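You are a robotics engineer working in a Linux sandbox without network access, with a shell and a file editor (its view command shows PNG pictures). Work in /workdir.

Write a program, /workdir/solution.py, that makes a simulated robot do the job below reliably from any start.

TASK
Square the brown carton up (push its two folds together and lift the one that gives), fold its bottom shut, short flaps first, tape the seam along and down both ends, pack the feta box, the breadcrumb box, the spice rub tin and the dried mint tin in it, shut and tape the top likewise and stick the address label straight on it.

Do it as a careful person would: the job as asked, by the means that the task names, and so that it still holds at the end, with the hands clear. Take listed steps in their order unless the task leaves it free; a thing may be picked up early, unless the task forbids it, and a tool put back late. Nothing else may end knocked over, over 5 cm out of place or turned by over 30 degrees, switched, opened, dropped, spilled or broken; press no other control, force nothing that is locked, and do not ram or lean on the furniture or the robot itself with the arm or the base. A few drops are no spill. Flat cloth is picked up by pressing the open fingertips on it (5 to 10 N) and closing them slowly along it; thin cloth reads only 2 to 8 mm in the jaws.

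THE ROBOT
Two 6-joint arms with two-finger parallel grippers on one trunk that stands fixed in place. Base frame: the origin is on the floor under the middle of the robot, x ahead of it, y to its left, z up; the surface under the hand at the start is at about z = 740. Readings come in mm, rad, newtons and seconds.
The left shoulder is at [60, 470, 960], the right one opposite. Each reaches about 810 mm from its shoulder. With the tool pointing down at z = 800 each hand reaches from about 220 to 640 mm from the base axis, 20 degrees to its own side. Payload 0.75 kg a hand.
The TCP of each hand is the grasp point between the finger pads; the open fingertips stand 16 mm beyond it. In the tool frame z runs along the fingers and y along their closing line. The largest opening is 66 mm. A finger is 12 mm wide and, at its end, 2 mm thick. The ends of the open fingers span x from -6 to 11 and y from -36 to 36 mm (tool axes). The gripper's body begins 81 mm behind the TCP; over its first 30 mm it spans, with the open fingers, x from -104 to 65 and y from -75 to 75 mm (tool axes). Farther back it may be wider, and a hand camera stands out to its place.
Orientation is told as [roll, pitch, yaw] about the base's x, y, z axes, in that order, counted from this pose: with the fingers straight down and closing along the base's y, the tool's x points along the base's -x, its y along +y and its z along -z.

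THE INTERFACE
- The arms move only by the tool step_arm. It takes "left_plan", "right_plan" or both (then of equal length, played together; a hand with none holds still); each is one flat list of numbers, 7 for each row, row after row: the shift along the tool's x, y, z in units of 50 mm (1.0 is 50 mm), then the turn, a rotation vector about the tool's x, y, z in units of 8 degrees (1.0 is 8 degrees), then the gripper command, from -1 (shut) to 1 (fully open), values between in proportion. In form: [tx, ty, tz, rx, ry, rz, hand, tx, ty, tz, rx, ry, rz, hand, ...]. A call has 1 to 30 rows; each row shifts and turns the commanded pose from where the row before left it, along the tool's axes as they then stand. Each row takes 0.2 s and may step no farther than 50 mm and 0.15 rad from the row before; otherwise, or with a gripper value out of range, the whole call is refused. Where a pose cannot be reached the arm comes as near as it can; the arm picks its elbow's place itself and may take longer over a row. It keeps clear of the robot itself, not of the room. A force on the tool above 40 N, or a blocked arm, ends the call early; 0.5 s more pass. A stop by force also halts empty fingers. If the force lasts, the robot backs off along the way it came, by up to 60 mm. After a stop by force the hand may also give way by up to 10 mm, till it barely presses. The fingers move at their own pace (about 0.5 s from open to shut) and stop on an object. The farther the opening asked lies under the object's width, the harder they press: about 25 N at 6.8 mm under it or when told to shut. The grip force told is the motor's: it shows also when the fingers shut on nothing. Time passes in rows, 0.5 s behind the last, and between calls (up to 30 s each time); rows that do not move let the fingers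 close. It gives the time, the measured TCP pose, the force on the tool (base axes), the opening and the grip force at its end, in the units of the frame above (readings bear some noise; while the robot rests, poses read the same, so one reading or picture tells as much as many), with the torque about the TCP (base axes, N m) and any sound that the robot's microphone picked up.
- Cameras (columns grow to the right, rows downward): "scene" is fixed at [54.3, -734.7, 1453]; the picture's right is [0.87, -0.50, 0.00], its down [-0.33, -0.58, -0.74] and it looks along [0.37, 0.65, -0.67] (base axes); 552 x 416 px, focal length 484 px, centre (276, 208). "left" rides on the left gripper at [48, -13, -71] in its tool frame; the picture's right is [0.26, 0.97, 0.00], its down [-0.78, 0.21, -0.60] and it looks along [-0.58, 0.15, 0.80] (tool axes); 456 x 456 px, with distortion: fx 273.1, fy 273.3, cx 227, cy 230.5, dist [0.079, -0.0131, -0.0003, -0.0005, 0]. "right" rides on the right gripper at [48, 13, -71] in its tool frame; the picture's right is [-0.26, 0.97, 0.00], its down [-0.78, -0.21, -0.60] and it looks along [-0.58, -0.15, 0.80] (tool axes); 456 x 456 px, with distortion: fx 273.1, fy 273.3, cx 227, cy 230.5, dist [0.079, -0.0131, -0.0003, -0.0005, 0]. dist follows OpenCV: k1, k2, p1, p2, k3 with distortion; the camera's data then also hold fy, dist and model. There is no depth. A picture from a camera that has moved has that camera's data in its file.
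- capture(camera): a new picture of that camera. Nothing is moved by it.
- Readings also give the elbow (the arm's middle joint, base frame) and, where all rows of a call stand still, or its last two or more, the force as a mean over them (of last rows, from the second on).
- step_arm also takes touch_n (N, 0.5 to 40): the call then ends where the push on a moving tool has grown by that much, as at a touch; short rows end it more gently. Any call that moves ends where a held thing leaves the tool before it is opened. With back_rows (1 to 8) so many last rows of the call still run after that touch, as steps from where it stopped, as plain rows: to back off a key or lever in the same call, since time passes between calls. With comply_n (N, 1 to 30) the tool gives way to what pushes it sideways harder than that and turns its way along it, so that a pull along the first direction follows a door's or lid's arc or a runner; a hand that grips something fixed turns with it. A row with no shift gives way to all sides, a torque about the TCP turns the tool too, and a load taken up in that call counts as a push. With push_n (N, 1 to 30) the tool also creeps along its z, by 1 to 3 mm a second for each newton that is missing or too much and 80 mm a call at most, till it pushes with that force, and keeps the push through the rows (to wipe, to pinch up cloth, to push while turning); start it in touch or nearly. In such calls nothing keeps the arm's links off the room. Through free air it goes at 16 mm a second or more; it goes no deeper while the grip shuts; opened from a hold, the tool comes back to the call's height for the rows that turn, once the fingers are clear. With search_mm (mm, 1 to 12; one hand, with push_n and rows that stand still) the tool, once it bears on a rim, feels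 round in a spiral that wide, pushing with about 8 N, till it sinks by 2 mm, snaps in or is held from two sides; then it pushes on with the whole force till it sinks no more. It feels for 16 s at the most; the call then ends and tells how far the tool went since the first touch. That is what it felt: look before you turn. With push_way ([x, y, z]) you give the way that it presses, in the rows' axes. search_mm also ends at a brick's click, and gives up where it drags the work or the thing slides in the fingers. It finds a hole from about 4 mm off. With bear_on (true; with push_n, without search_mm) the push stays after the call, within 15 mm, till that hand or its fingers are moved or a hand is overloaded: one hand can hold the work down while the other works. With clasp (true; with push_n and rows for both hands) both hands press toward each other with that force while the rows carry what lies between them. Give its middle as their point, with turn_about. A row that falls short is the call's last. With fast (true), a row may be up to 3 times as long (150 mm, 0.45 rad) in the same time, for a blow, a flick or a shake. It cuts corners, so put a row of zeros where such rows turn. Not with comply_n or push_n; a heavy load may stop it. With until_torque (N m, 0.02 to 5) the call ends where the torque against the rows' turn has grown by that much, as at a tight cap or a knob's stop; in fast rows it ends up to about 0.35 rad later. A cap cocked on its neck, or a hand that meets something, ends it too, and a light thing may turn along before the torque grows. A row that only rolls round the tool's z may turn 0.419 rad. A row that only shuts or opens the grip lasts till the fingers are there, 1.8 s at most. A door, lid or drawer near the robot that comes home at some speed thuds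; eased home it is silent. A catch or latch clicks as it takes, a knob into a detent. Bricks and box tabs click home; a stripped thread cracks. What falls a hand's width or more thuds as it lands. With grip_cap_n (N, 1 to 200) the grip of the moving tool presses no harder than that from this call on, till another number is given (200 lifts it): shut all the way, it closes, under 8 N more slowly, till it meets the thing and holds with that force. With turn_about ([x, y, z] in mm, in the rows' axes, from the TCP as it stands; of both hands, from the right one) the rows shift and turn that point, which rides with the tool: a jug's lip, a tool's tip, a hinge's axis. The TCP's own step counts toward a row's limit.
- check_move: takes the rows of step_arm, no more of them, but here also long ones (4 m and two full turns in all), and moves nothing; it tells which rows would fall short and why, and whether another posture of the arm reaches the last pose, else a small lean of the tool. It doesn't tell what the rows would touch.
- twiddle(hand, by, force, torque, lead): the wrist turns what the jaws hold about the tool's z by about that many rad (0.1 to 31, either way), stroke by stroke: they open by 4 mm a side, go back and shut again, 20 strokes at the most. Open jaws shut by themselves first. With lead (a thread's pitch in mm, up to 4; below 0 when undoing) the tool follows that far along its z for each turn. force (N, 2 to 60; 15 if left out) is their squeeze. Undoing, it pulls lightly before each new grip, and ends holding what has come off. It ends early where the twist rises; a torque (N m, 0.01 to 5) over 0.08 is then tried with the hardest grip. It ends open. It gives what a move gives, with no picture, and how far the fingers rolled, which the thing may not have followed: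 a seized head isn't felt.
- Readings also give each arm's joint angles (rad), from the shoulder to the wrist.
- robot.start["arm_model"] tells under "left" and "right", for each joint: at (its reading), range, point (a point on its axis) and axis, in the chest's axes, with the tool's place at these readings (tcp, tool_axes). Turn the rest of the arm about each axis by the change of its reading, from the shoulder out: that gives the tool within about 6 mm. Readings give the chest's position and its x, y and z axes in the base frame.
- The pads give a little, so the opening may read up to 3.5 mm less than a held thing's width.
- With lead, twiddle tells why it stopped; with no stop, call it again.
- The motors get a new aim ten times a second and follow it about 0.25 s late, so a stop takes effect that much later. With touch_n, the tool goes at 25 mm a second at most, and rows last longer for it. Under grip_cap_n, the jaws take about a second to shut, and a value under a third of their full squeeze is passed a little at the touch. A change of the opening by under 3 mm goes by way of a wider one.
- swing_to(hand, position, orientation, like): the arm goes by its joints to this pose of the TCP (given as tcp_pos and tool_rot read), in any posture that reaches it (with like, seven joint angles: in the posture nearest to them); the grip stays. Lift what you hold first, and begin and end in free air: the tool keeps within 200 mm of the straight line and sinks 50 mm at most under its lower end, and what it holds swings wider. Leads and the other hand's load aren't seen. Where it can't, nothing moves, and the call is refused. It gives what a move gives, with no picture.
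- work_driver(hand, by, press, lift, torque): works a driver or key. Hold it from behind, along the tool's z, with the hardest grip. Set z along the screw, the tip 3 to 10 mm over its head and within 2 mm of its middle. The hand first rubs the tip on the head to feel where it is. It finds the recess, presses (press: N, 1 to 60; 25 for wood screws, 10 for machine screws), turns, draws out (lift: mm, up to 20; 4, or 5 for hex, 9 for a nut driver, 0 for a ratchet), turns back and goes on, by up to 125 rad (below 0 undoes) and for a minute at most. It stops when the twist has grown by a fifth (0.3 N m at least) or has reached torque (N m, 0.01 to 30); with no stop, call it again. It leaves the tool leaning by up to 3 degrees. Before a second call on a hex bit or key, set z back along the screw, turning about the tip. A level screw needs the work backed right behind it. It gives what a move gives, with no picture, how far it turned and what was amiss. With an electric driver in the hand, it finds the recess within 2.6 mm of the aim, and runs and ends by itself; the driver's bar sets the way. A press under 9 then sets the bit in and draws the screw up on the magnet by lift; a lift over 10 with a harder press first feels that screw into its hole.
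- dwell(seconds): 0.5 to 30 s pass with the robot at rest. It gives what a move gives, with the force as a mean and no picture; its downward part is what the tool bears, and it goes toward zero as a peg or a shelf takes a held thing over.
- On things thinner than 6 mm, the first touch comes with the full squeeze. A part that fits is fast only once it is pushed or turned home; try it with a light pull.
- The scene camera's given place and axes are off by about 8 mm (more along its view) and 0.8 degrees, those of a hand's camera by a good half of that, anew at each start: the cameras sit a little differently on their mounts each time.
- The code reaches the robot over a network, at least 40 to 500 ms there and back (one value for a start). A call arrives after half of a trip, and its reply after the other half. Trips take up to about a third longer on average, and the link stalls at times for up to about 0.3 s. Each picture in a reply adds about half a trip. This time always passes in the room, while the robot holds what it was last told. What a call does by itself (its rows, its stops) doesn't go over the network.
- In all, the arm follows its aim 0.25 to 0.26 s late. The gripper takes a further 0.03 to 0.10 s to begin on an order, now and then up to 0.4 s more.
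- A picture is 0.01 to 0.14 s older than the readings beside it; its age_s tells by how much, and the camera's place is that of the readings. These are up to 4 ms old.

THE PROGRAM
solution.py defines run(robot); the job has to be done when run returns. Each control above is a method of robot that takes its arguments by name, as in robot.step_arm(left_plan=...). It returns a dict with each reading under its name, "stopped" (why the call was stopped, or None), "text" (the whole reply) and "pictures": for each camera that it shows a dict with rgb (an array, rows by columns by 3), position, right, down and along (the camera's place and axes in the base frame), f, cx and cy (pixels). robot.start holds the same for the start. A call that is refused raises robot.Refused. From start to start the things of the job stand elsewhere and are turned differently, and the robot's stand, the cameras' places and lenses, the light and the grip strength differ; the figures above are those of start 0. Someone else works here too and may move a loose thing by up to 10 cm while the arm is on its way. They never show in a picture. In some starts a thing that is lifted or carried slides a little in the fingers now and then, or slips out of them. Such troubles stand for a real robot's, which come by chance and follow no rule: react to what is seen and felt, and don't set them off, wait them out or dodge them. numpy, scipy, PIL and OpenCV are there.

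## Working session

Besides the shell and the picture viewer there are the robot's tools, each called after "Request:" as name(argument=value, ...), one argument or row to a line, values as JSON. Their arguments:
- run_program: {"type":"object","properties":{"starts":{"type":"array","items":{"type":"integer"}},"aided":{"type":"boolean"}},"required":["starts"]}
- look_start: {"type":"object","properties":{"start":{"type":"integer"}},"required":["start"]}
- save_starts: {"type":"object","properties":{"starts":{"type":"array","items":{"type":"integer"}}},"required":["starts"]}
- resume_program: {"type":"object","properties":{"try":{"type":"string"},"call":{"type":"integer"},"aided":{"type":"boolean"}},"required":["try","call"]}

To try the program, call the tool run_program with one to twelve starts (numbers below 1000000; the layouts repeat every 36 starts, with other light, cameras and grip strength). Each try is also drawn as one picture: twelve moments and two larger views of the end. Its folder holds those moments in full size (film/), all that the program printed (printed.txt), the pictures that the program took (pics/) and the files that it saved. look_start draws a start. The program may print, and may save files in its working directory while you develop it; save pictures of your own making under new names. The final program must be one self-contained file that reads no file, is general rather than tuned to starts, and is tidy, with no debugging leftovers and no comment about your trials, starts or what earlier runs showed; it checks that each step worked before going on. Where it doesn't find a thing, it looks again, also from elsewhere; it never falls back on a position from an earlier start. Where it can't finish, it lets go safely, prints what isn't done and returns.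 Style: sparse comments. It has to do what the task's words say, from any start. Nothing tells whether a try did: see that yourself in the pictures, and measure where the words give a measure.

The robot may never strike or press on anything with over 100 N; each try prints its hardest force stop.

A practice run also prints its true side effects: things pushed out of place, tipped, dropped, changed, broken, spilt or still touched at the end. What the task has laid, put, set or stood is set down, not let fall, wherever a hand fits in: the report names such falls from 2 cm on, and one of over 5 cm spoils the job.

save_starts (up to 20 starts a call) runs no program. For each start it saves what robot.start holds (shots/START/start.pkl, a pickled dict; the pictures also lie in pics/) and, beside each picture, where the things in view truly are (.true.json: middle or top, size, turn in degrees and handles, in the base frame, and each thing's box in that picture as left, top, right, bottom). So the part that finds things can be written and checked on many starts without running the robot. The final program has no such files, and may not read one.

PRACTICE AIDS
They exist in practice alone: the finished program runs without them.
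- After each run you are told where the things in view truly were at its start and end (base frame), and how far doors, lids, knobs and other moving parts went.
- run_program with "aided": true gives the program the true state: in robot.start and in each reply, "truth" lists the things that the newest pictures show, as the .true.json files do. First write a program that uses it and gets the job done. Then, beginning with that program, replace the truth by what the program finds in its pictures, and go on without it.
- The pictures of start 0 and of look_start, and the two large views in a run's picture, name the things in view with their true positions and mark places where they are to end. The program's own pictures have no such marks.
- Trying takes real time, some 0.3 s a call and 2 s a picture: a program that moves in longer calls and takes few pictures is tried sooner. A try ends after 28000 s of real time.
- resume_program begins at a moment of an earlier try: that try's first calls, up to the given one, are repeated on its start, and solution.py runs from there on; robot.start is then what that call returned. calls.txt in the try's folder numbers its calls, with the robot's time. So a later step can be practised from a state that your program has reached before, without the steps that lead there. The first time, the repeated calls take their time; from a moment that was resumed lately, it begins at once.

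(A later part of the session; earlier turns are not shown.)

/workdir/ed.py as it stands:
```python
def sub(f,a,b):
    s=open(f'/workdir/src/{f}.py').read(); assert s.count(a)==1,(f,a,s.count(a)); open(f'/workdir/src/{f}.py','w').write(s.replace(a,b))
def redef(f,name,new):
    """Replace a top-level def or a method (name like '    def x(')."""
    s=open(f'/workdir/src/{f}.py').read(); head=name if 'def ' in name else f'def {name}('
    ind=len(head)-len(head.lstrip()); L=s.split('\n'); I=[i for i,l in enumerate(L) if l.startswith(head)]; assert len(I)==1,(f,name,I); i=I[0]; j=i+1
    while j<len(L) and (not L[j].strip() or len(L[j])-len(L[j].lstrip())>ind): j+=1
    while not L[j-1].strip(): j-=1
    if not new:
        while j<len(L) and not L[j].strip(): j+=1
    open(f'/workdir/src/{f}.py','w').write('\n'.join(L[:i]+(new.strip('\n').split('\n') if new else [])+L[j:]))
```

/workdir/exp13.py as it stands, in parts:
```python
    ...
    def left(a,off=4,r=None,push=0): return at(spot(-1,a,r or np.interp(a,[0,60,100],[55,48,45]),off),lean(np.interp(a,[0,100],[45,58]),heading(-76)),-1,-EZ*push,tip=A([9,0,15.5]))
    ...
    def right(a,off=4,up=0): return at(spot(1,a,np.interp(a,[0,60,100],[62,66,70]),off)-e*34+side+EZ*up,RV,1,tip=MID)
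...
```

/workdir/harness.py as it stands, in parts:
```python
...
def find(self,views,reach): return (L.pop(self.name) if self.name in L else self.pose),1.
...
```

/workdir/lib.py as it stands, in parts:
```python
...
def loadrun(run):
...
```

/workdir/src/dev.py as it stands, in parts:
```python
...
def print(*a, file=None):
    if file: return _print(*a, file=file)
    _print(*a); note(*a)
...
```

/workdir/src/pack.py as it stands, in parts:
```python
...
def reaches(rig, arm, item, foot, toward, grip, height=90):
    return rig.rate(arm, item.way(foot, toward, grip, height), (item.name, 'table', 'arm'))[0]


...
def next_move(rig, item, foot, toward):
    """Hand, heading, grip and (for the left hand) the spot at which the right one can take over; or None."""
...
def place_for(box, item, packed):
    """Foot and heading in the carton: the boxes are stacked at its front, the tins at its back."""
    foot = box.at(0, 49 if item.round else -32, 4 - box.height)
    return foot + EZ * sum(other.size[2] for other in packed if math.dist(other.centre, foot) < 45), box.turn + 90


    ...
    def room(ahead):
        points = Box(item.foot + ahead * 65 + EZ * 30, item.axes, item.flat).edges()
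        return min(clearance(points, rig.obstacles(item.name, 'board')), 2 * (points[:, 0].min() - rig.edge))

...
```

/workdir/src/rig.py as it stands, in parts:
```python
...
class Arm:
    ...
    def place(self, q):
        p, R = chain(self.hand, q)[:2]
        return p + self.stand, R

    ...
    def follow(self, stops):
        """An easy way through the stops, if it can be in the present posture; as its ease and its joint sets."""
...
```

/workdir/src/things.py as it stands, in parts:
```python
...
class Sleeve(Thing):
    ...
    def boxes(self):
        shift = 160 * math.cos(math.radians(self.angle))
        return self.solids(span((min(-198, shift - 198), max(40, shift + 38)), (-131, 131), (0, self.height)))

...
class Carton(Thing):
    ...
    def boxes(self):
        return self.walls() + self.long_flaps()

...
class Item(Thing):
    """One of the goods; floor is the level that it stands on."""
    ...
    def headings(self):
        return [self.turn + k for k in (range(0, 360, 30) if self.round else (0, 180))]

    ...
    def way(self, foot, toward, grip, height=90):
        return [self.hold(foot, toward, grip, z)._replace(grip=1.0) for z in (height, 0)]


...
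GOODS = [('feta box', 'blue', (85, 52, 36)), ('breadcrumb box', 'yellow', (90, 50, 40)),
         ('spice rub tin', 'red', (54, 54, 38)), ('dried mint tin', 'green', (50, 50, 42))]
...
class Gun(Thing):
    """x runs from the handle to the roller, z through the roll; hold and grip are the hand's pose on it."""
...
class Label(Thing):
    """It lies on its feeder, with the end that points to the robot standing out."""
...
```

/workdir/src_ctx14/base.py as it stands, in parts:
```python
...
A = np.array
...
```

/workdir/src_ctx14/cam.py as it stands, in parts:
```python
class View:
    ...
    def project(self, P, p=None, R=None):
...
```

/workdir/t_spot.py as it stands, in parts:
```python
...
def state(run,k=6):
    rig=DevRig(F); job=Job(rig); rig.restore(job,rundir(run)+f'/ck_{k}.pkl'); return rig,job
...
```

```bash
cd /workdir && cat src/dev.py && cat t_spot.py | head -40 && cat lib.py && ls runs/073_start177 && tail -30 runs/073_start177/notes.txt
```

```text
import pickle, time, os, sys, traceback
np.set_printoptions(suppress=True, linewidth=170, precision=2)
def note(*a):
    with open('notes.txt', 'a') as f: print(*a, file=f)
_print = print
def print(*a, file=None):
    if file: return _print(*a, file=file)
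    _print(*a); note(*a)
def dump(o):
    if isinstance(o, Box): return ('BOX', o.centre, o.axes, o.half*2)
    if isinstance(o, Thing): return ('THING', type(o).__name__, {k: x for k, x in o.__dict__.items()})
    if isinstance(o, list): return [dump(x) for x in o]
    if isinstance(o, dict): return {k: dump(x) for k, x in o.items()}
    return o
def undump(o):
    if isinstance(o, tuple) and o and isinstance(o[0], str) and o[0] == 'BOX': return Box(*o[1:])
    if isinstance(o, tuple) and o and isinstance(o[0], str) and o[0] == 'THING':
        C = globals()[o[1]]; t = C.__new__(C); t.__dict__.update(o[2]); C is Item and t.__dict__.setdefault('flat', tuple(t.size)); return t
    if isinstance(o, list): return [undump(x) for x in o]
    if isinstance(o, dict): return {k: undump(x) for k, x in o.items()}
    return o
class DevRig(Rig):
    checks = False
    def __init__(s, robot):
        Rig.__init__(s, robot); s.n = 0; s.log = []; s.views = []; s.truth = {}; s.note(robot.start)
    def note(s, o):
        for t in o.get('truth') or []: s.truth[t['name']] = t
    def call(s, name, **kw):
        s.n += 1
        err = None
        try: o = Rig.call(s, name, **kw)
        except Stopped as e: o, err = s.reply, e
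        s.note(o)
        f = sys._getframe(1); st = []
        while f and len(st) < 7: st.append(f.f_code.co_name); f = f.f_back
        who = [x for x in st if x not in ('play', 'go', 'both', 'settle', 'look', 'travel', 'fingers', 'swing_to', '<listcomp>', '<genexpr>', 'point_camera', 'lookouts', 'wrapper', 'roll')][:1]
        s.log.append((s.n, name, kw, {k: v for k, v in o.items() if k != 'pictures'}, {h: dict(a.__dict__, load=a.load and tuple(a.load[1:])) for h, a in s.arms.items()}, who))
        if err: print(s.n, 'STOP', who)
        if o.get('heard') and set(str(o['heard']).replace(',', ' ').split()) - {'rip'}: (note if who == ['draw_tape'] else print)(s.n, 'SOUND', who, o['heard'])
        if err: raise err
        return o
    def go(s, arm, *a, **k):
        Rig.go(s, arm, *a, **k); f = sys._getframe(1)
        if f.f_code.co_name == 'cross_edge' and arm.opening > f.f_locals['width']+.7: print(s.n, 'EDGE', arm.opening); s.look(s.left); s.scene()
    def look(s, arm):
        v = Rig.look(s, arm); s.keep(v, arm.hand); return v
    def keep(s, v, cam):
        v.n = s.n; s.views.append(dict(n=s.n, cam=cam, who=s.log[-1][5], view={k: x for k, x in v.__dict__.items() if k not in ('arm', 'rgb')}, truth=s.log[-1][3].get('truth'), arms={h: dict(a.__dict__, load=a.load and tuple(a.load[1:])) for h, a in s.arms.items()}))
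    def scene(s):
        v = View(s.call('capture', camera='scene')['pictures']['scene']); s.keep(v, 'scene'); return v
    def mark(s, job, k):
        pickle.dump(dict(n=s.n, step=k, edge=s.edge, truth=s.truth, world=dump(s.world), job=dump({a: b for a, b in job.__dict__.items() if a != 'rig'}), **{h: a.__dict__ for h, a in s.arms.items()}), open(f'ck_{k}.pkl', 'wb'))
    def restore(s, job, path):
        st = pickle.load(open(path, 'rb')); s.n = st['n']; s.edge = st.get('edge', 284.); s.truth = {**st['truth'], **s.truth}; s.world = undump(st['world']); job.__dict__.update(undump(st['job']))
        for h in SIDE: s.arms[h].__dict__.update(st[h])
        return st['step']
    def save(s):
        pickle.dump(dict(log=s.log, views=s.views), open('log.pkl', 'wb'))
def true_pose(rig, thing):
    T = rig.truth; t = T.get({'carton': 'brown carton', 'tape gun': 'red tape gun'}.get(thing.name, thing.name))
    if isinstance(thing, Carton):
        T = {t['name'][13:]: t for t in rig.log[-1][3].get('truth') or [] if 'brown carton' in t['name']}
        for (a, b), w in itertools.product((('left', 'right'), ('front', 'back')), ('bottom', 'top')):
            if f'{a} {w} flap' in T and f'{b} {w} flap' in T:
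                p, q = A(T[f'{a} {w} flap']['pivot']), A(T[f'{b} {w} flap']['pivot']); return A([*(p+q)[:2]/2, bearing(q-p)-(a == 'front')*90])
        return None
    if not t: return None
    if isinstance(thing, Sleeve): return A([*(A(t['centre'])+79*heading(t['yaw']))[:2], t['yaw']])
    return A([*t['centre'][:2], t['yaw']+90*(t['size'][0] < t['size'][1])])
def spy(rig):
    def back(rig, old=back_off):
        note(rig.n, 'back_off'); rig.scene(); old(rig)
    globals()['back_off'] = back
    for C in (Sleeve, Carton, Item, Gun, Label):
        def wrapper(self, views, reach, find=C.find):
            r = find(self, views, reach); self.score = r[1]; return r
        C.find = wrapper
    def sight(self, views, reach, old=Thing.sight):
        ok = old(self, views, reach); t = true_pose(rig, self); e = None if t is None else self.pose-t
        extra = [self.angle] if isinstance(self, Sleeve) else [self.short, self.long] if isinstance(self, Carton) else []
        if isinstance(self, (Sleeve, Carton)): extra += [round(x['now']) for n, x in sorted(rig.truth.items()) if 'now' in x and (getattr(self, 'side', 'right wall')) in n]
        note(rig.n, 'see' if ok else 'MISS', self.name, len(views), f'{self.score:.2f}', self.pose.round(), f'mv={self.moved:.0f}', '' if e is None else f'err={e[0]:.0f},{e[1]:.0f},{wrap(e[2], self.period) * bool(self.half):.1f}', *extra)
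        return ok
    Thing.sight = sight
def run(robot):
    rig = DevRig(robot); job = Job(rig); spy(rig); first = 0; t0 = time.time()
    if globals().get('RESUME'): first = rig.restore(job, RESUME)
    try:
        for k, (name, step) in enumerate(job.steps()):
            if first <= k < globals().get('LAST', 99):
                globals().get('STEP', {}).get(k, lambda job: step())(job); rig.scene(); rig.mark(job, k+1); (print if k == 9 else note)(f"D{k}@{rig.n}/{rig.reply['time_s']:.0f}s"); rig.save()
    except Failed as e: print(rig.n, 'FAILED', e, [f.name for f in traceback.extract_tb(e.__traceback__)][2:])
    except Exception: traceback.print_exc(file=sys.stdout, limit=-4); rig.save(); return
    try:
        if not globals().get('STAY'): job.clear_hands()
    finally: rig.save()
from lib import *
import time
start=pickle.load(open('/workdir/shots/0/start.pkl','rb'))
class F: start=start
def state(run,k=6):
    rig=DevRig(F); job=Job(rig); rig.restore(job,rundir(run)+f'/ck_{k}.pkl'); return rig,job
if __name__=='__main__':
    rig,job=state('069_start138'); box=job.box; print(box.pose,box.long,box.short,rig.edge,[(g.name,g.pose) for g in job.goods], rig.world['board'][0].centre)
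    feta,bread,a,b=job.goods
    for g in (feta,a,b): rig.world[g.name]=[]
    foot,toward=place_for(box,bread,[])
    options=[(k, d) for d in (0, 12, 20, 26) for k in (0, 8, 15)]
    print([(round(reaches(rig,rig.right,bread,foot+EZ*36,toward,g,60)),g) for g in options])
    print([(k,[round(reaches(rig,rig.left,bread,bread.foot,h,(k,0))) for h in bread.headings()]) for k in (0,15,-15,30,-30)])
    S=free_spots(rig,bread); print(len(S))
    for h,spot in S:
        r=[[round(reaches(rig,rig.right,bread,spot,h+e,g)) for e in (0,180)] for g in ((0,0),(0,12),(8,12),(15,12),(15,0))]
        l=[[round(reaches(rig,rig.left,bread,spot,h+e,(k,0),70)) for e in (0,180)] for k in (0,15,-15,30)]
        if max(map(max,r))>0 and max(map(max,l))>0: print(h,spot,r,l)
import os, pickle, sys
for f in 'base cam body rig calib see things square carry fold tape pack label main dev'.split():
    if os.path.exists(f'/workdir/src/{f}.py'): exec(compile(open(f'/workdir/src/{f}.py').read(),f'/workdir/src/{f}.py','exec'))
from mont import mont
np.set_printoptions(suppress=True, linewidth=170, precision=2)
import glob
def rundir(run): return sorted(glob.glob(f'/workdir/runs/{run}*'))[0]
def mkarm(d):
    a=Arm.__new__(Arm); a.stand=np.zeros(3); a.tip=TIP; a.__dict__.update(d); return a
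def loadrun(run):
    L=pickle.load(open(rundir(run)+'/log.pkl','rb')); V=[]; last=L['log'][-1][4]
    arms={h:mkarm(last[h]) for h in SIDE}; files=sorted(glob.glob(rundir(run)+'/pics/*.png'),key=lambda f:int(os.path.basename(f).split('_')[0])); files=[f for f in files if '/000_' not in f][-len(L['views']):]
    for e in L['views']:
        v=View.__new__(View); v.__dict__.update(e['view']); v.n=e['n']; v.rgb=e['view']['rgb'] if 'rgb' in e['view'] else cv2.imread(files[len(V)])[...,::-1].copy(); v.who=e.get('who'); v.cam=e['cam']; v.truth={t['name']:t for t in e['truth'] or []}; v.arms={h:mkarm(e['arms'][h]) for h in SIDE}
        for h in SIDE: v.arms[h].offset=arms[h].offset; v.arms[h].stand=arms[h].stand
        if v.cam!='scene': v.arm=arms[v.cam]; v.p,v.R=v.arm.camera(v.shot)
        V.append(v)
    return L['log'],V,arms
def bgr(v): return cv2.cvtColor(v.rgb,cv2.COLOR_RGB2BGR)
def draw(im,v,P,col=(0,255,0),closed=True,k=1):
    P=A(P,float); Q=np.vstack([np.linspace(a,b,8) for a,b in zip(P,np.roll(P,-1,0))][:None if closed else -1])
    if (((Q-v.p)@v.R[:,2])<10).any(): return
    cv2.polylines(im,[(((v.project(Q)+.5)*k-.5)*16).astype(np.int32)],False,col,1,cv2.LINE_AA,4)
def outline(t):
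    s=A(t['size']); c=A(t['centre'])
    if 'tin' in t['name']: a=np.linspace(0,2*np.pi,24); P=np.column_stack([np.cos(a)*s[0]/2,np.sin(a)*s[0]/2,np.full(24,s[2]/2)])
    else: P=A([[-1,-1,1],[1,-1,1],[1,1,1],[-1,1,1]])*s/2
    return P@rot(EZ,t['yaw']).T+c
def flat_outline(T):
    t=T['brown carton']; return A([[-115,-131,10],[275,-131,10],[275,131,10],[-115,131,10]])@rot(EZ,t['yaw']).T+t['centre']
def upright(im,v): return im if v.cam=='scene' else cv2.rotate(im,cv2.ROTATE_180)
def sheet(run,out='v/a.png',cols=4,scale=.8,ns=None):
    log,V,arms=loadrun(run); V=[v for v in V if ns is None or v.n in ns]
    mont([upright(bgr(v),v) for v in V],out,cols,scale,[f'{v.n} {v.cam}' for v in V])

def zoom(run,point,ns=None,out='v/a.png',cols=4,k=3,w=60,h=45,cam='scene'):
    log,V,arms=loadrun(run); ims=[]; names=[]
    for v in V:
        if v.cam==cam and (ns is None or v.n in ns):
            u=v.project(point).astype(int); im=np.pad(bgr(v),((200,200),(200,200),(0,0)))[u[1]+200-h:u[1]+200+h,u[0]+200-w:u[0]+200+w]
            ims.append(cv2.resize(im,None,fx=k,fy=k,interpolation=cv2.INTER_CUBIC)); names.append(str(v.n))
    mont(ims,out,cols,1,names)
def true_sleeve(v, last={}):
    T=v.truth; t=T.get('brown carton')
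    if t: return A([*(A(t['centre'])+79*heading(t['yaw']))[:2],t['yaw']])
def over(v,lines,pose,col=(0,255,0),im=None):
    im=bgr(v) if im is None else im
    for l in placed_at(A(lines,float),pose): draw(im,v,l,col,False)
    return im
print = _print
calls.txt
ck_1.pkl
ck_2.pkl
ck_3.pkl
ck_4.pkl
ck_5.pkl
ck_6.pkl
film
film.png
log.pkl
notes.txt
pics
printed.txt
solution.py
253 see feta box 1 0.94 [344. 174.  83.] mv=50 err=4,-0,-1.1
253 back_off
256 see feta box 1 0.78 [348. 174.  85.] mv=5 err=8,0,0.8
Trouble: the feta box does not show where it was
256 back_off
261 see feta box 2 0.84 [345. 175.  85.] mv=0 err=5,1,0.8
265 see carton 2 0.36 [ 387. -213.  -53.] mv=0 err=2,2,-0.1 [0.0, 0.0] [-45.0, -60.0] -51 -56 0 0
268 see spice rub tin 1 0.92 [355. 285.   0.] mv=1 err=4,1,0.0
270 see spice rub tin 1 0.89 [355. 285.   0.] mv=0 err=4,1,0.0
284 see spice rub tin 1 0.89 [297.  17.  60.] mv=4 err=3,1,0.0
289 see spice rub tin 1 0.77 [298.  18.  60.] mv=1 err=4,2,0.0
305 see dried mint tin 1 0.83 [451. 274.   0.] mv=12 err=5,-0,0.0
307 see dried mint tin 1 0.85 [452. 274.   0.] mv=1 err=6,-0,0.0
322 see dried mint tin 1 0.87 [301.  14. 195.] mv=2 err=2,0,-0.0
326 see dried mint tin 1 0.82 [302.  14. 195.] mv=1 err=4,0,-0.0
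353 see feta box 2 0.63 [322. 175.  86.] mv=0 err=4,0,1.5
357 see breadcrumb box 2 0.93 [441. 166.  84.] mv=0 err=5,1,0.4
360 see feta box 1 0.92 [322. 176.  85.] mv=1 err=4,1,1.1
365 see feta box 1 0.97 [322. 175.  85.] mv=1 err=4,0,1.1
379 see feta box 1 0.64 [299.  20.  40.] mv=8 err=4,4,-3.5
382 see feta box 1 0.81 [299.  17.  46.] mv=6 err=4,1,1.8
404 see breadcrumb box 2 0.94 [440. 166.  85.] mv=0 err=4,1,0.8
408 see breadcrumb box 2 0.94 [440. 166.  85.] mv=0 err=4,1,0.8
412 see breadcrumb box 2 0.93 [440. 166.  84.] mv=0 err=4,1,0.4
416 see breadcrumb box 2 0.95 [440. 166.  85.] mv=0 err=4,1,1.1
418 see breadcrumb box 2 0.95 [440. 166.  85.] mv=0 err=4,1,0.8
420 see breadcrumb box 2 0.94 [441. 166.  85.] mv=0 err=5,2,0.8
424 see breadcrumb box 2 0.94 [441. 166.  85.] mv=0 err=5,1,0.8
424 FAILED the breadcrumb box is out of reach ['fill', 'pack_all']
424 back_off
```

```bash
cd /workdir && for s in 178 183 190 197; do echo == $s; awk '/^D5@/{f=1} f' runs/073_start$s/notes.txt | grep -v back_off | head -48; done; echo == 177;  awk '/^D5@/{f=1} f' runs/073_start177/notes.txt | head -8; echo == 194; tail -22 runs/073_start194/notes.txt
```

```text
== 178
D5@257/562s
260 see feta box 1 0.98 [321. 154.   6.] mv=13 err=-1,-1,0.4
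265 see feta box 1 0.98 [322. 154.   6.] mv=1 err=-0,-1,0.4
278 see feta box 1 0.86 [273. -43. 135.] mv=3 err=-2,1,0.6
283 see feta box 1 0.85 [275. -45. 134.] mv=3 err=0,-1,0.2
304 see breadcrumb box 1 0.85 [338.  59.   7.] mv=8 err=6,0,0.8
308 see breadcrumb box 1 0.84 [339.  59.   6.] mv=1 err=7,0,0.0
330 see spice rub tin 2 0.87 [430. 166.   0.] mv=0 err=-2,0,0.0
334 see dried mint tin 2 0.85 [444.  45.   0.] mv=0 err=-1,1,0.0
337 see dried mint tin 1 0.91 [444.  45.   0.] mv=1 err=-1,1,0.0
342 see dried mint tin 1 0.92 [444.  45.   0.] mv=1 err=-1,1,0.0
355 see dried mint tin 1 0.83 [326.  34.  60.] mv=4 err=-1,-0,0.0
360 see dried mint tin 1 0.79 [326.  33.  60.] mv=0 err=-1,-1,0.0
Trouble: the left arm finds no room to work
381 see spice rub tin 2 0.87 [430. 166.   0.] mv=0 err=-2,1,0.0
Trouble: the left arm finds no room to work
386 see spice rub tin 2 0.86 [430. 166.   0.] mv=0 err=-2,1,0.0
Trouble: the left arm finds no room to work
391 see spice rub tin 2 0.86 [430. 166.   0.] mv=0 err=-2,1,0.0
Trouble: the left arm finds no room to work
396 see spice rub tin 2 0.89 [430. 166.   0.] mv=0 err=-2,1,0.0
Trouble: the left arm finds no room to work
399 see spice rub tin 2 0.88 [430. 166.   0.] mv=0 err=-2,1,0.0
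Trouble: the left arm finds no room to work
404 see spice rub tin 2 0.87 [430. 166.   0.] mv=0 err=-2,1,0.0
Trouble: the left arm finds no room to work
409 see spice rub tin 2 0.88 [430. 166.   0.] mv=0 err=-2,1,0.0
Trouble: the left arm finds no room to work
414 see spice rub tin 2 0.87 [430. 166.   0.] mv=0 err=-2,1,0.0
414 FAILED the spice rub tin is out of reach ['fill', 'pack_all']
== 183
D5@257/527s
260 see spice rub tin 1 0.89 [415. 119.   0.] mv=0 err=-5,-1,0.0
263 see spice rub tin 1 0.92 [415. 119.   0.] mv=1 err=-5,-1,0.0
277 see spice rub tin 1 0.82 [299.  17.  60.] mv=2 err=-5,0,-0.0
281 see spice rub tin 1 0.75 [298.  16.  60.] mv=2 err=-6,-1,-0.0
300 see dried mint tin 1 0.77 [323. 131.   0.] mv=6 err=-1,4,0.0
303 see dried mint tin 1 0.83 [322. 129.   0.] mv=2 err=-2,2,0.0
325 see feta box 2 0.80 [425. 228.  86.] mv=0 err=-3,-1,-0.1
329 see breadcrumb box 2 0.85 [307. 235.  86.] mv=0 err=-4,-1,-0.5
332 see breadcrumb box 1 0.99 [307. 234.  86.] mv=1 err=-4,-2,-0.1
334 see breadcrumb box 1 0.98 [307. 234.  86.] mv=0 err=-4,-2,0.2
345 see breadcrumb box 1 0.87 [298.  19.  90.] mv=5 err=-5,1,-0.4
349 see breadcrumb box 1 0.86 [298.  19.  90.] mv=1 err=-5,1,0.0
370 see feta box 2 0.82 [425. 228.  86.] mv=0 err=-3,-1,-0.5
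374 see feta box 2 0.81 [425. 228.  86.] mv=0 err=-3,-1,0.2
378 see feta box 2 0.82 [425. 228.  86.] mv=0 err=-3,-1,-0.1
380 see feta box 2 0.83 [425. 228.  86.] mv=0 err=-3,-1,0.2
384 see feta box 2 0.82 [425. 228.  86.] mv=0 err=-3,-1,-0.1
388 see feta box 2 0.83 [425. 228.  86.] mv=0 err=-3,-1,-0.5
392 see feta box 2 0.81 [424. 228.  86.] mv=0 err=-4,-1,-0.1
396 see feta box 2 0.83 [424. 228.  86.] mv=0 err=-4,-1,-0.5
396 FAILED the feta box is out of reach ['fill', 'pack_all']
== 190
D5@249/587s
252 see feta box 1 0.97 [416. 108.   2.] mv=1 err=5,-1,-0.5
257 see feta box 1 0.97 [416. 108.   2.] mv=1 err=5,-1,-0.1
271 see feta box 1 0.77 [300.   0.   6.] mv=4 err=4,-1,5.0
276 MISS feta box 1 0.42 [300.   0.   6.] mv=4 err=-91,30,5.0
280 see feta box 1 0.58 [409. -48.   2.] mv=122 err=18,-18,1.2
Trouble: the feta box does not show where it was
298 FAILED the feta box is not in sight ['fill', 'pack_all', 'pack', 'inspect']
== 197
D5@280/624s
283 see feta box 1 0.92 [461. 257. -77.] mv=8 err=2,2,0.8
286 see feta box 1 0.95 [461. 256. -78.] mv=1 err=2,1,0.4
298 see feta box 1 0.86 [363.  14.  -2.] mv=2 err=2,0,-1.5
303 MISS feta box 1 0.39 [363.  14.  -2.] mv=2 err=-76,7,-1.5
307 see feta box 1 0.66 [453.  -4.   2.] mv=94 err=14,-10,1.9
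Trouble: the feta box does not show where it was
312 see feta box 2 0.70 [441.   6.  -2.] mv=0 err=2,-1,-1.5
316 see carton 2 0.35 [ 386. -216.  -53.] mv=0 err=3,1,0.4 [0.0, 0.0] [-51.0, -60.0] -51 -57 1 1
319 see breadcrumb box 1 0.96 [368. 235. -76.] mv=2 err=2,1,0.5
324 see breadcrumb box 1 0.99 [368. 235. -77.] mv=1 err=2,1,-0.2
336 see breadcrumb box 1 0.84 [336.   1.  90.] mv=3 err=1,1,1.0
339 see breadcrumb box 1 0.86 [337.   1.  89.] mv=2 err=2,1,-0.1
365 see feta box 2 0.63 [439.   9.   6.] mv=0 err=0,2,6.0
369 see spice rub tin 2 0.87 [486. 149.   0.] mv=0 err=3,1,-0.0
373 see dried mint tin 2 0.84 [393.  98.   0.] mv=0 err=3,0,-0.0
376 see dried mint tin 1 0.85 [394.  99.   0.] mv=2 err=4,1,-0.0
381 see dried mint tin 1 0.88 [393.  99.   0.] mv=0 err=3,1,-0.0
393 see dried mint tin 1 0.83 [338.   0. 330.] mv=1 err=4,-0,0.0
398 see dried mint tin 1 0.80 [336.   2. 330.] mv=3 err=2,2,0.0
420 see feta box 2 0.68 [441.  11.   2.] mv=2 err=2,4,1.5
424 see spice rub tin 2 0.89 [486. 149.   0.] mv=0 err=3,1,-0.0
428 see feta box 2 0.75 [439.  10.  -3.] mv=0 err=-0,3,-2.6
432 see spice rub tin 2 0.87 [486. 149.   0.] mv=0 err=3,1,-0.0
436 see feta box 2 0.75 [440.  10.  -1.] mv=0 err=1,3,-1.1
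440 see spice rub tin 2 0.88 [485. 149.   0.] mv=0 err=2,1,-0.0
444 see feta box 2 0.76 [439.   9.  -3.] mv=0 err=-0,2,-3.4
448 see spice rub tin 2 0.87 [486. 149.   0.] mv=0 err=3,1,-0.0
452 see feta box 2 0.77 [439.  11.  -1.] mv=0 err=0,4,-1.1
456 see spice rub tin 2 0.85 [486. 149.   0.] mv=0 err=3,1,-0.0
460 see feta box 2 0.76 [439.  12.   0.] mv=0 err=0,5,0.0
464 see spice rub tin 2 0.85 [486. 149.   0.] mv=0 err=3,1,-0.0
468 see feta box 2 0.77 [439.  11.  -0.] mv=1 err=-0,4,-0.4
472 see spice rub tin 2 0.86 [486. 149.   0.] mv=0 err=3,1,-0.0
476 see feta box 2 0.75 [439.   9.  -3.] mv=0 err=-0,2,-3.4
480 see spice rub tin 2 0.86 [485. 149.   0.] mv=0 err=2,1,-0.0
480 FAILED the feta box is out of reach ['fill', 'pack_all']
== 177
D5@250/623s
253 see feta box 1 0.94 [344. 174.  83.] mv=50 err=4,-0,-1.1
253 back_off
256 see feta box 1 0.78 [348. 174.  85.] mv=5 err=8,0,0.8
Trouble: the feta box does not show where it was
256 back_off
261 see feta box 2 0.84 [345. 175.  85.] mv=0 err=5,1,0.8
265 see carton 2 0.36 [ 387. -213.  -53.] mv=0 err=2,2,-0.1 [0.0, 0.0] [-45.0, -60.0] -51 -56 0 0
== 194
582 MISS address label 5 0.36 [ 701. -175.   44.] mv=178 err=113,-321,6.9
584 MISS address label 6 0.36 [ 701. -175.   44.] mv=178 err=113,-321,6.9
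586 MISS address label 7 0.35 [ 701. -175.   44.] mv=178 err=113,-321,6.9
588 MISS address label 8 0.38 [ 701. -175.   44.] mv=178 err=113,-321,6.9
Trouble: the address label is not in sight
588 back_off
593 see carton 2 0.33 [ 395. -209.  -53.] mv=0 err=6,1,-0.0 [90.0, 90.0] [90.0, 90.0] 90 90 90 90
593 MISS address label 2 0.00 [ 395. -209.  -53.] mv=0 err=-193,-355,-90.0
596 MISS address label 1 0.00 [ 701. -175.   44.] mv=178 err=113,-321,6.9
598 MISS address label 2 0.00 [ 701. -175.   44.] mv=178 err=113,-321,6.9
600 MISS address label 3 0.00 [ 701. -175.   44.] mv=178 err=113,-321,6.9
602 MISS address label 4 0.39 [ 701. -175.   44.] mv=178 err=113,-321,6.9
604 MISS address label 5 0.39 [ 701. -175.   44.] mv=178 err=113,-321,6.9
606 MISS address label 6 0.34 [ 701. -175.   44.] mv=178 err=113,-321,6.9
608 MISS address label 7 0.38 [ 701. -175.   44.] mv=178 err=113,-321,6.9
610 MISS address label 8 0.42 [ 701. -175.   44.] mv=178 err=113,-321,6.9
Trouble: the address label is not in sight
610 back_off
615 see carton 2 0.33 [ 394. -208.  -53.] mv=0 err=5,2,-0.0 [90.0, 90.0] [90.0, 90.0] 90 90 90 90
615 MISS address label 2 0.00 [ 394. -208.  -53.] mv=0 err=-194,-354,-90.0
615 FAILED the label is not on the carton ['address', 'stick_label']
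615 back_off
```

```bash
cd /workdir && cat > t_p1.py <<'E'
from t_spot import *
def show(rig,box,item,packed):
    foot,toward=place_for(box,item,packed)
    options = [(k, 0) for k in (0, 8, 13, 18)] if item.round else [(k, d) for d in (0, 12, 20, 26) for k in (0, 8, 15)]
    print(item.name,'place',foot,toward)
    print(' rated',[(g,round(reaches(rig,rig.right,item,foot,toward,g,60))) for g in options])
    print(' ease',[(g,round(rig.right.follow(item.way(foot,toward,g,60))[0])) for g in options])
    print(' left',[(k,[round(reaches(rig,rig.left,item,item.foot,h,(k,0))) for h in item.headings()]) for k in (0,15,-15,30,-30)])
    print(' right',[(g,[round(reaches(rig,rig.right,item,item.foot,h,g)) for h in item.headings()]) for g in options[::3]])
    print(' move',next_move(rig,item,foot,toward))
def put(rig,box,item,packed):
    foot,toward=place_for(box,item,packed); item.place((foot[0],foot[1],toward)); item.floor=foot[2]; rig.world[item.name]=item.boxes(); packed.append(item)
if __name__=='__main__':
    rig,job=state('073_start177'); box=job.box; feta,bread,a,b=job.goods; P=[]
    print(box.pose,box.short,box.long,rig.edge)
    for g in (a,b,feta): put(rig,box,g,P)
    show(rig,box,bread,P)
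    rig,job=state('073_start183'); box=job.box; feta,bread,a,b=job.goods; P=[]
    print(box.pose,box.short,box.long,rig.edge)
    show(rig,box,feta,P)
    for g in (bread,a,b): put(rig,box,g,P)
    show(rig,box,feta,P)
E
python3 t_p1.py
```

```text
[ 387.38 -213.    -53.6 ] [0.0, 0.0] [-45.0, -60.0] 234.0
breadcrumb box place [ 361.62 -231.99  780.  ] 36.399999999999984
 rated [((0, 0), 17), ((8, 0), 4), ((15, 0), 0), ((0, 12), 24), ((8, 12), 13), ((15, 12), 2), ((0, 20), 21), ((8, 20), 18), ((15, 20), 8), ((0, 26), 18), ((8, 26), 19), ((15, 26), 12)]
 ease [((0, 0), 43), ((8, 0), 32), ((15, 0), 22), ((0, 12), 45), ((8, 12), 33), ((15, 12), 23), ((0, 20), 45), ((8, 20), 34), ((15, 20), 24), ((0, 26), 45), ((8, 26), 35), ((15, 26), 25)]
 left [(0, [-25, -31]), (15, [-26, -30]), (-15, [-26, -32]), (30, [-28, -31]), (-30, [-30, -34])]
 right [((0, 0), [-99, -99]), ((0, 12), [-99, -99]), ((0, 20), [-99, -99]), ((0, 26), [-99, -99])]
 move None
[ 389.  -218.5  -53.1] [-3.0, 0.0] [-51.0, -57.0] 228.0
feta box place [ 363.41 -237.71  744.  ] 36.9
 rated [((0, 0), -1), ((8, 0), 0), ((15, 0), -1), ((0, 12), -2), ((8, 12), 2), ((15, 12), -1), ((0, 20), 6), ((8, 20), -2), ((15, 20), 2), ((0, 26), 11), ((8, 26), 3), ((15, 26), -2)]
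 ease [((0, 0), 37), ((8, 0), 25), ((15, 0), 15), ((0, 12), 38), ((8, 12), 27), ((15, 12), 16), ((0, 20), 39), ((8, 20), 28), ((15, 20), 17), ((0, 26), 40), ((8, 26), 28), ((15, 26), 18)]
 left [(0, [-37, -37]), (15, [-37, -37]), (-15, [-37, -37]), (30, [-36, -36]), (-30, [-37, -37])]
 right [((0, 0), [-99, -99]), ((0, 12), [-99, -99]), ((0, 20), [-99, -99]), ((0, 26), [-99, -99])]
 move None
feta box place [ 363.41 -237.71  784.  ] 36.9
 rated [((0, 0), 20), ((8, 0), 8), ((15, 0), -1), ((0, 12), 20), ((8, 12), 15), ((15, 12), 4), ((0, 20), 20), ((8, 20), 19), ((15, 20), 10), ((0, 26), 18), ((8, 26), 19), ((15, 26), 13)]
 ease [((0, 0), 43), ((8, 0), 32), ((15, 0), 22), ((0, 12), 45), ((8, 12), 33), ((15, 12), 23), ((0, 20), 45), ((8, 20), 34), ((15, 20), 24), ((0, 26), 46), ((8, 26), 35), ((15, 26), 25)]
 left [(0, [-37, -37]), (15, [-37, -37]), (-15, [-37, -37]), (30, [-36, -36]), (-30, [-37, -37])]
 right [((0, 0), [-99, -99]), ((0, 12), [-99, -99]), ((0, 20), [-99, -99]), ((0, 26), [-99, -99])]
 move None
```

```bash
cd /workdir && for s in 177 178 183 190 194 197 161 174 181 186; do echo == $s; awk '/^D0@/{exit} {print}' runs/073_start$s/notes.txt | grep -i "label" ; done; cat src/see.py; cat > t_p2.py <<'E'
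from t_p1 import *
for run,i in (('073_start177',1),('073_start183',0),('073_start178',2)):
    rig,job=state(run); it=job.goods[i]
    print(run,it.name,it.pose,'label',job.label.pose,'leaf',[(b.centre) for b in rig.world['leaflet']])
    for h in it.headings()[:4]:
        e,way=rig.left.follow(it.way(it.foot,h,(0,0)))
        if way: print(round(h),round(e),{n:round(rig.room(rig.left,way,[m for m in [*rig.world,'arm','table'] if m!=n])) for n in rig.world})
E
python3 t_p2.py
```

```text
== 177
32 see address label 15 2.21 [437. 188.  30.] mv=213 err=-151,15,10.0
== 178
32 see address label 15 1.00 [413. 142.  32.] mv=215 err=-160,109,26.5
== 183
32 see address label 15 2.38 [424. 203.  15.] mv=220 err=-167,135,20.0
== 190
32 see address label 15 9.55 [746. -18. -30.] mv=210 err=174,-161,-24.6
== 194
32 see address label 15 1.23 [721. -37.  -2.] mv=177 err=133,-183,-38.5
== 197
32 see address label 15 23.89 [443. 186. -53.] mv=228 err=-199,99,-58.2
== 161
32 see address label 15 19.23 [647.  88.   8.] mv=65 err=5,1,2.5
== 174
32 see address label 15 1.55 [692. -61. -16.] mv=188 err=75,-143,-0.5
== 181
32 see address label 15 9.82 [666. -15. -24.] mv=143 err=69,-133,-41.0
== 186
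32 see address label 15 1.23 [578. 101.  -9.] mv=32 err=-9,13,-13.0
def point_camera(rig, arm, target, distance, options, slant=0.24):
    """Gets the target into the picture, clear of the fingers, from the first good (lean, heading, roll)."""
    sight = camera_frame(arm.hand)[0] + unit([-slant, -0.25 * slant * SIDE[arm.hand], 0.96]) * distance
    poses = {(k, h, roll): lean(k, heading(h), roll) for k, h, roll in options}
    ways = {option: [Stop(target - R @ sight, R, 1.0)] * 2 for option, R in poses.items()}
    rig.travel(arm, rig.choose(arm, ways, (), enough=12)[1], 1.0, speed=42, rest=1)


def placed_at(points, poses):
    """The points, turned and shifted by each of the poses (x, y, degrees)."""
    poses = np.asarray(poses, float)
    poses = poses.reshape(poses.shape[:-1] + (1,) * (points.ndim - 1) + (3,))
    c, s = np.cos(np.radians(poses[..., 2])), np.sin(np.radians(poses[..., 2]))
    x, y, z = np.moveaxis(points, -1, 0)
    return np.stack(np.broadcast_arrays(poses[..., 0] + c * x - s * y, poses[..., 1] + s * x + c * y, z), -1)


def pose_grid(pose, reach, step):
    lines = [c + np.arange(-(r // s), r // s + 1) * s for c, r, s in zip(pose, reach, step)]
    return np.stack(np.meshgrid(*lines), -1).reshape(-1, 3)


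def climb(score, pose, step, rounds):
    """The best pose nearby and its score, by ever smaller steps."""
    step = A(step, float)
    for _ in range(rounds):
        for _ in range(12):
            poses = np.vstack([pose, pose_grid(pose, step, step + (step == 0))])
            scores = score(poses)
            pose = poses[scores.argmax()]
            if scores.argmax() == 0:
                break
        step /= 2
    return pose, scores.max()


@functools.lru_cache(24)
def edge_maps(view, spread):
    """How much more than its surroundings each pixel looks like an edge (up to 126), for eight directions."""
    light = np.log(cv2.GaussianBlur(view.rgb.astype(np.float32), (0, 0), 0.9) + 12)
    gx, gy = cv2.Sobel(light, -1, 1, 0) / 8, cv2.Sobel(light, -1, 0, 1) / 8
    steps = [np.linalg.norm(gy * math.cos(a) - gx * math.sin(a), axis=2) for a in np.arange(8) * math.pi / 8]
    free = cv2.erode(finger_mask(view), np.ones((9 + spread,) * 2), borderValue=0) > 0
    maps = []
    for across, along in zip(steps, steps[4:] + steps[:4]):
        edge = np.maximum(across - 0.7 * along, 0)
        edge = cv2.dilate(edge / (edge + 0.035), np.ones((spread, spread)))
        maps.append((np.floor(63 * (edge - cv2.blur(edge, (25 + 2 * spread,) * 2))).astype(np.int8) * 2 + 1) * free)
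    return A(maps)


def edge_score(views, lines, poses, spread=1, gap=9.0):
    """How well the lines (pairs of points) lie on edges in the pictures, for each pose."""
    pieces = [np.linspace(a, b, 2 + int(np.linalg.norm(b - a) / gap)) for a, b in lines]
    first = np.concatenate([np.arange(len(p)) < len(p) - 1 for p in pieces]).nonzero()[0]
    P, total, seen = placed_at(np.vstack(pieces), poses), 0.0, 0.0
    for view in views:
        uv = view.project(P)
        (du, dv), (u, v) = np.moveaxis(uv[:, first + 1] - uv[:, first], -1, 0), np.moveaxis(uv[:, first + 1] + uv[:, first], -1, 0) / 2
        way = np.round(np.arctan2(dv, du) * 8 / math.pi) % 8
        found = map_coordinates(edge_maps(view, spread), [way, v, u], float, order=int(spread == 1)) / 126
        total, seen = total + found.sum(1), seen + (found != 0).sum(1)
    return total / np.maximum(seen, len(first) * min(0.8 * len(views), 1 + 0.3 * len(views)))


def fit_edges(views, lines, guess, reach):
    """The pose within reach of the guess at which the lines fit best, and its score."""
    size = max(4, round(max(reach[:2]) / 16))
    poses, seeds = pose_grid(guess, reach, (size, size, size / 2)), [guess]
    coarse = np.concatenate([edge_score(views, lines, part, size | 1, 22) for part in np.array_split(poses, 1 + len(poses) // 1000)])
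    coarse[(poses == guess).all(1)] = -1
    for _ in range(6):
        seeds.append(poses[coarse.argmax()])
        coarse[(np.abs(poses - seeds[-1]) <= A([2, 2, 1]) * size).all(1)] = -1
    seeds = [climb(lambda p: edge_score(views, lines, p, 3), seed, (3, 3, 1.5), 1)[0] for seed in seeds]
    fits = [climb(lambda p: edge_score(views, lines, p), seed, (1.5, 1.5, 0.8), 3) for seed in seeds]
    return max(fits, key=lambda fit: fit[1] - 0.03 * math.dist(fit[0][:2], guess[:2]) / max(150, *reach[:2]))


def sleeve_lines(angle):
    """The edges that show while the lying carton's walls stand at the angle."""
    rise = 160 * A([math.cos(math.radians(angle)), 0, math.sin(math.radians(angle))])
    left, foot = A([-196, 0, TABLE + 6]), A([36, 0, TABLE + 6])
    top, right = left + rise + 2 * EZ, foot + rise + EZ
    rims = [(left, top), (top, right)] + [(foot, right)] * (angle > 20)
    lines = [[a + unit(b - a) * 4 + 130.5 * k * EY, b - unit(b - a) * 4 + 130.5 * k * EY] for a, b in rims for k in (-1, 1)]
    lines += [[p - 48 * EY, p + 48 * EY] for p in [left, right] + [top] * (angle > 20) + [foot - 5 * EZ] * (angle > 60)]
    slots = [left + 3 * EX, right - 3 * EX, top + 4 * EX, top - unit(rise) * 2]
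    return A(lines + [[p + 55 * k * EY, p + 126 * k * EY] for p in slots for k in (-1, 1)])


def flap_lines(level, long, sign, angle):
    half, hinge, z = (112, 81, level + 4) if long else (76, 116, level)
    root, tip = [A([sign * (hinge - r * math.sin(math.radians(angle))), 0, z + r * math.cos(math.radians(angle))]) for r in (12, 80)]
    lines = A([[tip - half * EY, tip + half * EY]] + [[root + k * half * EY, tip + k * half * EY] for k in (-1, 1)])
    return lines[..., [1, 0, 2]] if long else lines


def carton_lines(z, short, long):
    """The edges of the standing carton that show from above: its rim at level z, its flaps at these angles."""
    lines = [[(118 * i, 83 * j, z - 90), (118 * i, 83 * j, z - 4)] for i in (-1, 1) for j in (-1, 1)]
    for sign, a, b in zip((-1, 1), short, long):
        lines += list(flap_lines(z, False, sign, a)) if a < 75 else [[(117 * sign, -80, z + 5), (117 * sign, 80, z + 5)]]
        lines += list(flap_lines(z, True, sign, b)) if b < 75 else []
        lines += [] if -20 < b < 30 else [[(-114, 82.5 * sign, z + 6), (114, 82.5 * sign, z + 6)]]
    return A(lines)


@functools.lru_cache(64)
def tint(view, colour):
    """1 where the picture has the colour, -1 where it hasn't, 0 behind the fingers or in glare."""
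    rgb = cv2.blur(view.rgb, (3, 3))
    hue, sat, val = cv2.split(cv2.cvtColor(rgb, cv2.COLOR_RGB2HSV).astype(int))
    chroma = np.ptp(rgb, axis=2)
    wood = np.median(np.r_[hue[(hue > 12) & (hue < 20) & (sat > 70) & (val > 100)], [16] * 3000])
    mask = {'blue': (hue > 98) & (hue < 140) & (chroma > 16) & ((sat > 45) | (val > 130)),
            'yellow': (hue > wood + 2) & (hue < 33) & (chroma > 55) & (sat > 90),
            'red': ((hue < 8) | (hue > 170)) & (chroma > 35) & (sat > 70),
            'green': (hue > 33) & (hue < 88) & (chroma > 14),
            'white': (val > 150) & (sat < 72)}[colour].astype(np.uint8)
    mask = cv2.morphologyEx(cv2.morphologyEx(mask, cv2.MORPH_OPEN, np.ones((3, 3))), cv2.MORPH_CLOSE, np.ones((7, 7)))
    for patch in cv2.findContours(mask, cv2.RETR_EXTERNAL, cv2.CHAIN_APPROX_SIMPLE)[0]:
        hull = cv2.convexHull(patch)
        if colour != 'white' and cv2.contourArea(patch) > 0.6 * cv2.contourArea(hull):
            cv2.fillConvexPoly(mask, hull, 1)
    known = (cv2.erode(finger_mask(view), np.ones((5, 5))) > 0) & ((val < 240) | (sat > 90))
    return np.where(mask > 0, 1, -1 * known).astype(np.int8)


def patches(views, colour, level, near, reach):
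    """Places on the level where patches of the colour lie, the largest first."""
    found = []
    for view in views:
        _, _, stats, middles = cv2.connectedComponentsWithStats((tint(view, colour) > 0).astype(np.uint8))
        for pixels, middle in zip(stats[1:, 4], middles[1:]):
            P = view.on_level(middle, level)[0]
            area = pixels * (np.linalg.norm(P - view.p) / view.f[0]) ** 2
            if 500 < area < 16000 and (np.abs(P[:2] - near[:2]) < reach).all():
                found.append((-area, *P[:2]))
    places = []
    for _, x, y in sorted(found):
        if all(math.hypot(x - a, y - b) > 22 for a, b in places):
            places.append((x, y))
    return places[:8]


def covered(view, sums, solid, poses):
    """The sum over the solid's outline of the map whose running row sums are given."""
    uv = view.project(placed_at(solid, poses))
    ring = uv[:, cv2.convexHull(uv[0].astype(np.float32), returnPoints=False)[:, 0]]
    step, n = np.roll(ring, -1, 1) - ring, 240 // ring.shape[1]
    u, v = np.moveaxis(ring[:, :, None] + step[:, :, None] * (np.arange(n)[:, None] + 0.5) / n, -1, 0)
    return (map_coordinates(sums, [v + 1, u + 0.5], float, order=1, mode='nearest').mean(2) * step[..., 1]).sum(1)


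def prism(x, y, z, round_off=False):
    """Points round a block or an upright cylinder, and round a wider one."""
    a = np.radians(np.arange(0, 360, 20))
    ring = np.column_stack([np.cos(a), np.sin(a)]) if round_off else A([(1, 1), (1, -1), (-1, -1), (-1, 1)])
    middle, half = np.mean([x, y], 1), np.ptp([x, y], axis=1) / 2
    return [A([(*p, level) for p in middle + ring * (half + more) for level in z]) for more in (0, 9)]


def fit_colour(views, colour, prisms, guesses, turn=12.0):
    """The pose at which the prisms best cover the colour and nothing else; and how well, up to 1."""
    maps = {view: [np.pad(m, 1).cumsum(1, np.float32) for m in (tint(view, colour), np.abs(tint(view, colour)))] for view in views}

    def scorer(pose):
        terms = []
        for inner, outer in prisms:
            areas, outline = {}, placed_at(outer, pose)
            for view in views:
                if ((outline - view.p) @ view.R[:, 2]).min() > 25:
                    area = cv2.contourArea(cv2.convexHull(view.project(outline).clip(-90, view.w + 90).astype(np.float32)))
                    known = covered(view, maps[view][1], outer, [pose])[0]
                    if known > 0.28 * area:
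                        areas[view] = 0.3 * area + 0.7 * known
            terms += [(view, inner, outer, area * len(areas) * len(prisms)) for view, area in areas.items()]
        return lambda poses: sum(((2 * covered(view, maps[view][0], inner, poses) - covered(view, maps[view][0], outer, poses)) / share
                                  for view, inner, outer, share in terms), np.zeros(len(poses)))

    rough = [climb(scorer(guess), guess, (8, 8, turn), 2)[0] for guess in map(A, guesses)]
    if not rough:
        return None, 0.0
    best = max(rough, key=lambda pose: scorer(pose)([pose])[0])
    return climb(scorer(best), best, (2, 2, turn / 4), 4)
073_start177 breadcrumb box [440.  166.5  84. ] label [437.36 188.06  30.  ] leaf [array([ 791.48, -186.31,  870.55])]
84 30 {'leaflet': 60, 'feta box': 4, 'breadcrumb box': 8, 'spice rub tin': 60, 'dried mint tin': 60, 'address label': -25, 'carton': 60, 'board': 22, 'tape gun': 60}
264 30 {'leaflet': 60, 'feta box': 1, 'breadcrumb box': 8, 'spice rub tin': 60, 'dried mint tin': 60, 'address label': -31, 'carton': 60, 'board': 22, 'tape gun': 60}
073_start183 feta box [423.48 228.12  85.5 ] label [423.55 202.65  15.  ] leaf [array([ 750.04, -310.1 ,  870.55])]
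86 37 {'leaflet': 60, 'feta box': 7, 'breadcrumb box': 23, 'spice rub tin': 60, 'dried mint tin': 60, 'address label': -37, 'carton': 60, 'board': 18, 'tape gun': 60}
266 37 {'leaflet': 60, 'feta box': 7, 'breadcrumb box': 23, 'spice rub tin': 60, 'dried mint tin': 60, 'address label': -37, 'carton': 60, 'board': 18, 'tape gun': 60}
073_start178 spice rub tin [430. 166.   0.] label [413.03 141.79  31.5 ] leaf [array([ 766.73, -335.38,  870.55])]
0 31 {'leaflet': 60, 'feta box': 37, 'breadcrumb box': 46, 'spice rub tin': 6, 'dried mint tin': 22, 'address label': -36, 'carton': 60, 'board': 20, 'tape gun': 60}
30 31 {'leaflet': 60, 'feta box': 29, 'breadcrumb box': 60, 'spice rub tin': -2, 'dried mint tin': 19, 'address label': -36, 'carton': 60, 'board': 20, 'tape gun': 60}
60 31 {'leaflet': 60, 'feta box': 13, 'breadcrumb box': 60, 'spice rub tin': -2, 'dried mint tin': 28, 'address label': -36, 'carton': 60, 'board': 20, 'tape gun': 60}
90 31 {'leaflet': 60, 'feta box': 10, 'breadcrumb box': 58, 'spice rub tin': 6, 'dried mint tin': 50, 'address label': -36, 'carton': 60, 'board': 20, 'tape gun': 60}
```

```bash
cd /workdir && cat > e1.py <<'E'
from ed import *
sub('see',"""                    area = cv2.contourArea(cv2.convexHull(view.project(outline).clip(-90, view.w + 90).astype(np.float32)))
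""","""                    ring = view.project(outline).astype(np.float32)
                    whole, near = (cv2.contourArea(cv2.convexHull(points)) for points in (ring, ring.clip(-90, view.w + 90)))
                    area = max(near, 0.4 * whole)
""")
E
python3 e1.py; cat src/cam.py; cat > t_surv.py <<'E'
from lib import *
import time
for d in sys.argv[1:]:
    run=os.path.basename(d); log,V,arms=loadrun(run)
    n0=[int(l.split('@')[1].split('/')[0]) for l in open(d+'/notes.txt') if l.startswith('D0@')][0]
    S=[v for v in V if v.n<=32 and v.cam!='scene']; T={}
    for v in V:
        if v.n<=n0: T.update(v.truth)
    out=[]
    for th,reach in [(Item(*g),280) for g in GOODS]+[(Label(),220),(Gun(),260)]:
        pose,sc=th.find(S,reach); t=T.get({'tape gun':'red tape gun'}.get(th.name,th.name))
        e=pose[:2]-t['centre'][:2] if t and pose is not None else A([999,999])
        out.append(f"{th.name[:4]} {sc:.2f} {e[0]:.0f},{e[1]:.0f}")
    print(run,len(S),' | '.join(out),flush=True)
E
(python3 t_surv.py runs/073_start1[67]* > o1.txt &  python3 t_surv.py runs/073_start1[89]* > o2.txt; wait; cat o1.txt o2.txt)
```

```text
class View:
    """A picture with its camera; R holds the picture's right, down and along as columns."""

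    def __init__(self, pic):
        self.rgb = np.ascontiguousarray(pic['rgb'])
        self.p = A(pic['position'], float)
        u, _, vt = np.linalg.svd(np.column_stack([pic['right'], pic['down'], pic['along']]))
        self.R = u @ vt
        self.f = A([pic['f'], pic.get('fy', pic['f'])], float)
        self.c = A([pic['cx'], pic['cy']], float)
        self.dist = A(pic.get('dist', np.zeros(5)), float)
        self.h, self.w = self.rgb.shape[:2]

    def project(self, P, p=None, R=None):
        X = (np.asarray(P, float) - (self.p if p is None else p)) @ (self.R if R is None else R)
        z = np.maximum(X[..., 2], 1.0)
        x, y = X[..., 0] / z, X[..., 1] / z
        k1, k2, p1, p2, _ = self.dist
        r2 = np.minimum(x * x + y * y, 3.0)
        k = 1 + k1 * r2 + k2 * r2 * r2
        return np.stack([x * k + 2 * p1 * x * y + p2 * (r2 + 2 * x * x),
                         y * k + p1 * (r2 + 2 * y * y) + 2 * p2 * x * y], -1) * self.f + self.c

    def rays(self, uv):
        n = (np.asarray(uv, float).reshape(-1, 2) - self.c) / self.f
        n = cv2.undistortPoints(n.reshape(-1, 1, 2), np.eye(3), self.dist).reshape(-1, 2)
        return np.column_stack([n, np.ones(len(n))]) @ self.R.T

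    def on_level(self, uv, z):
        d = self.rays(uv)
        return self.p + d * ((z - self.p[2]) / np.minimum(d[:, 2], -1e-3))[:, None]

    def sample(self, image, P):
        """The image's values where the points lie; 0 outside the picture."""
        P = np.asarray(P, float)
        uv = self.project(P.reshape(-1, 3))
        uv[(P.reshape(-1, 3) - self.p) @ self.R[:, 2] < 15] = -9
        values = [map_coordinates(layer, uv.T[::-1], order=1) for layer in np.atleast_3d(image).transpose(2, 0, 1)]
        return np.stack(values, -1).reshape(P.shape[:-1] + image.shape[2:])
073_start161 15 feta 0.78 3,3 | brea 0.87 2,1 | spic 0.84 3,2 | drie 0.82 2,2 | addr 0.90 2,2 | tape 0.80 5,2
073_start174 15 feta 0.80 2,5 | brea 0.86 1,4 | spic 0.81 2,3 | drie 0.85 0,4 | addr 0.86 1,5 | tape 0.86 7,4
073_start177 15 feta 0.78 4,1 | brea 0.77 4,2 | spic 0.77 3,2 | drie 0.74 4,1 | addr 0.72 4,1 | tape 0.79 3,1
073_start178 15 feta 0.84 -2,-1 | brea 0.83 -2,-0 | spic 0.86 -1,0 | drie 0.88 -1,1 | addr 0.81 -2,2 | tape 0.77 2,1
073_start181 15 feta 0.86 -2,1 | brea 0.89 -2,2 | spic 0.78 -3,2 | drie 0.88 -1,2 | addr 0.87 -3,1 | tape 0.92 -2,1
073_start183 15 feta 0.85 -5,-1 | brea 0.84 -4,-0 | spic 0.90 -4,-1 | drie 0.87 -5,-1 | addr 0.87 -4,-2 | tape 0.77 -4,-1
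073_start186 15 feta 0.77 -1,-0 | brea 0.86 -2,0 | spic 0.83 -1,0 | drie 0.89 -1,0 | addr 0.88 -2,-0 | tape 0.90 -2,-0
073_start190 15 feta 0.79 5,-1 | brea 0.87 6,-1 | spic 0.77 5,-0 | drie 0.78 6,-1 | addr 0.85 5,-2 | tape 0.79 1,-2
073_start194 15 feta 0.85 4,1 | brea 0.85 4,0 | spic 0.84 4,0 | drie 0.87 5,-0 | addr 0.68 5,1 | tape 0.84 8,1
073_start197 15 feta 0.88 3,2 | brea 0.85 2,1 | spic 0.80 3,2 | drie 0.87 2,2 | addr 0.91 2,1 | tape 0.83 5,1
```

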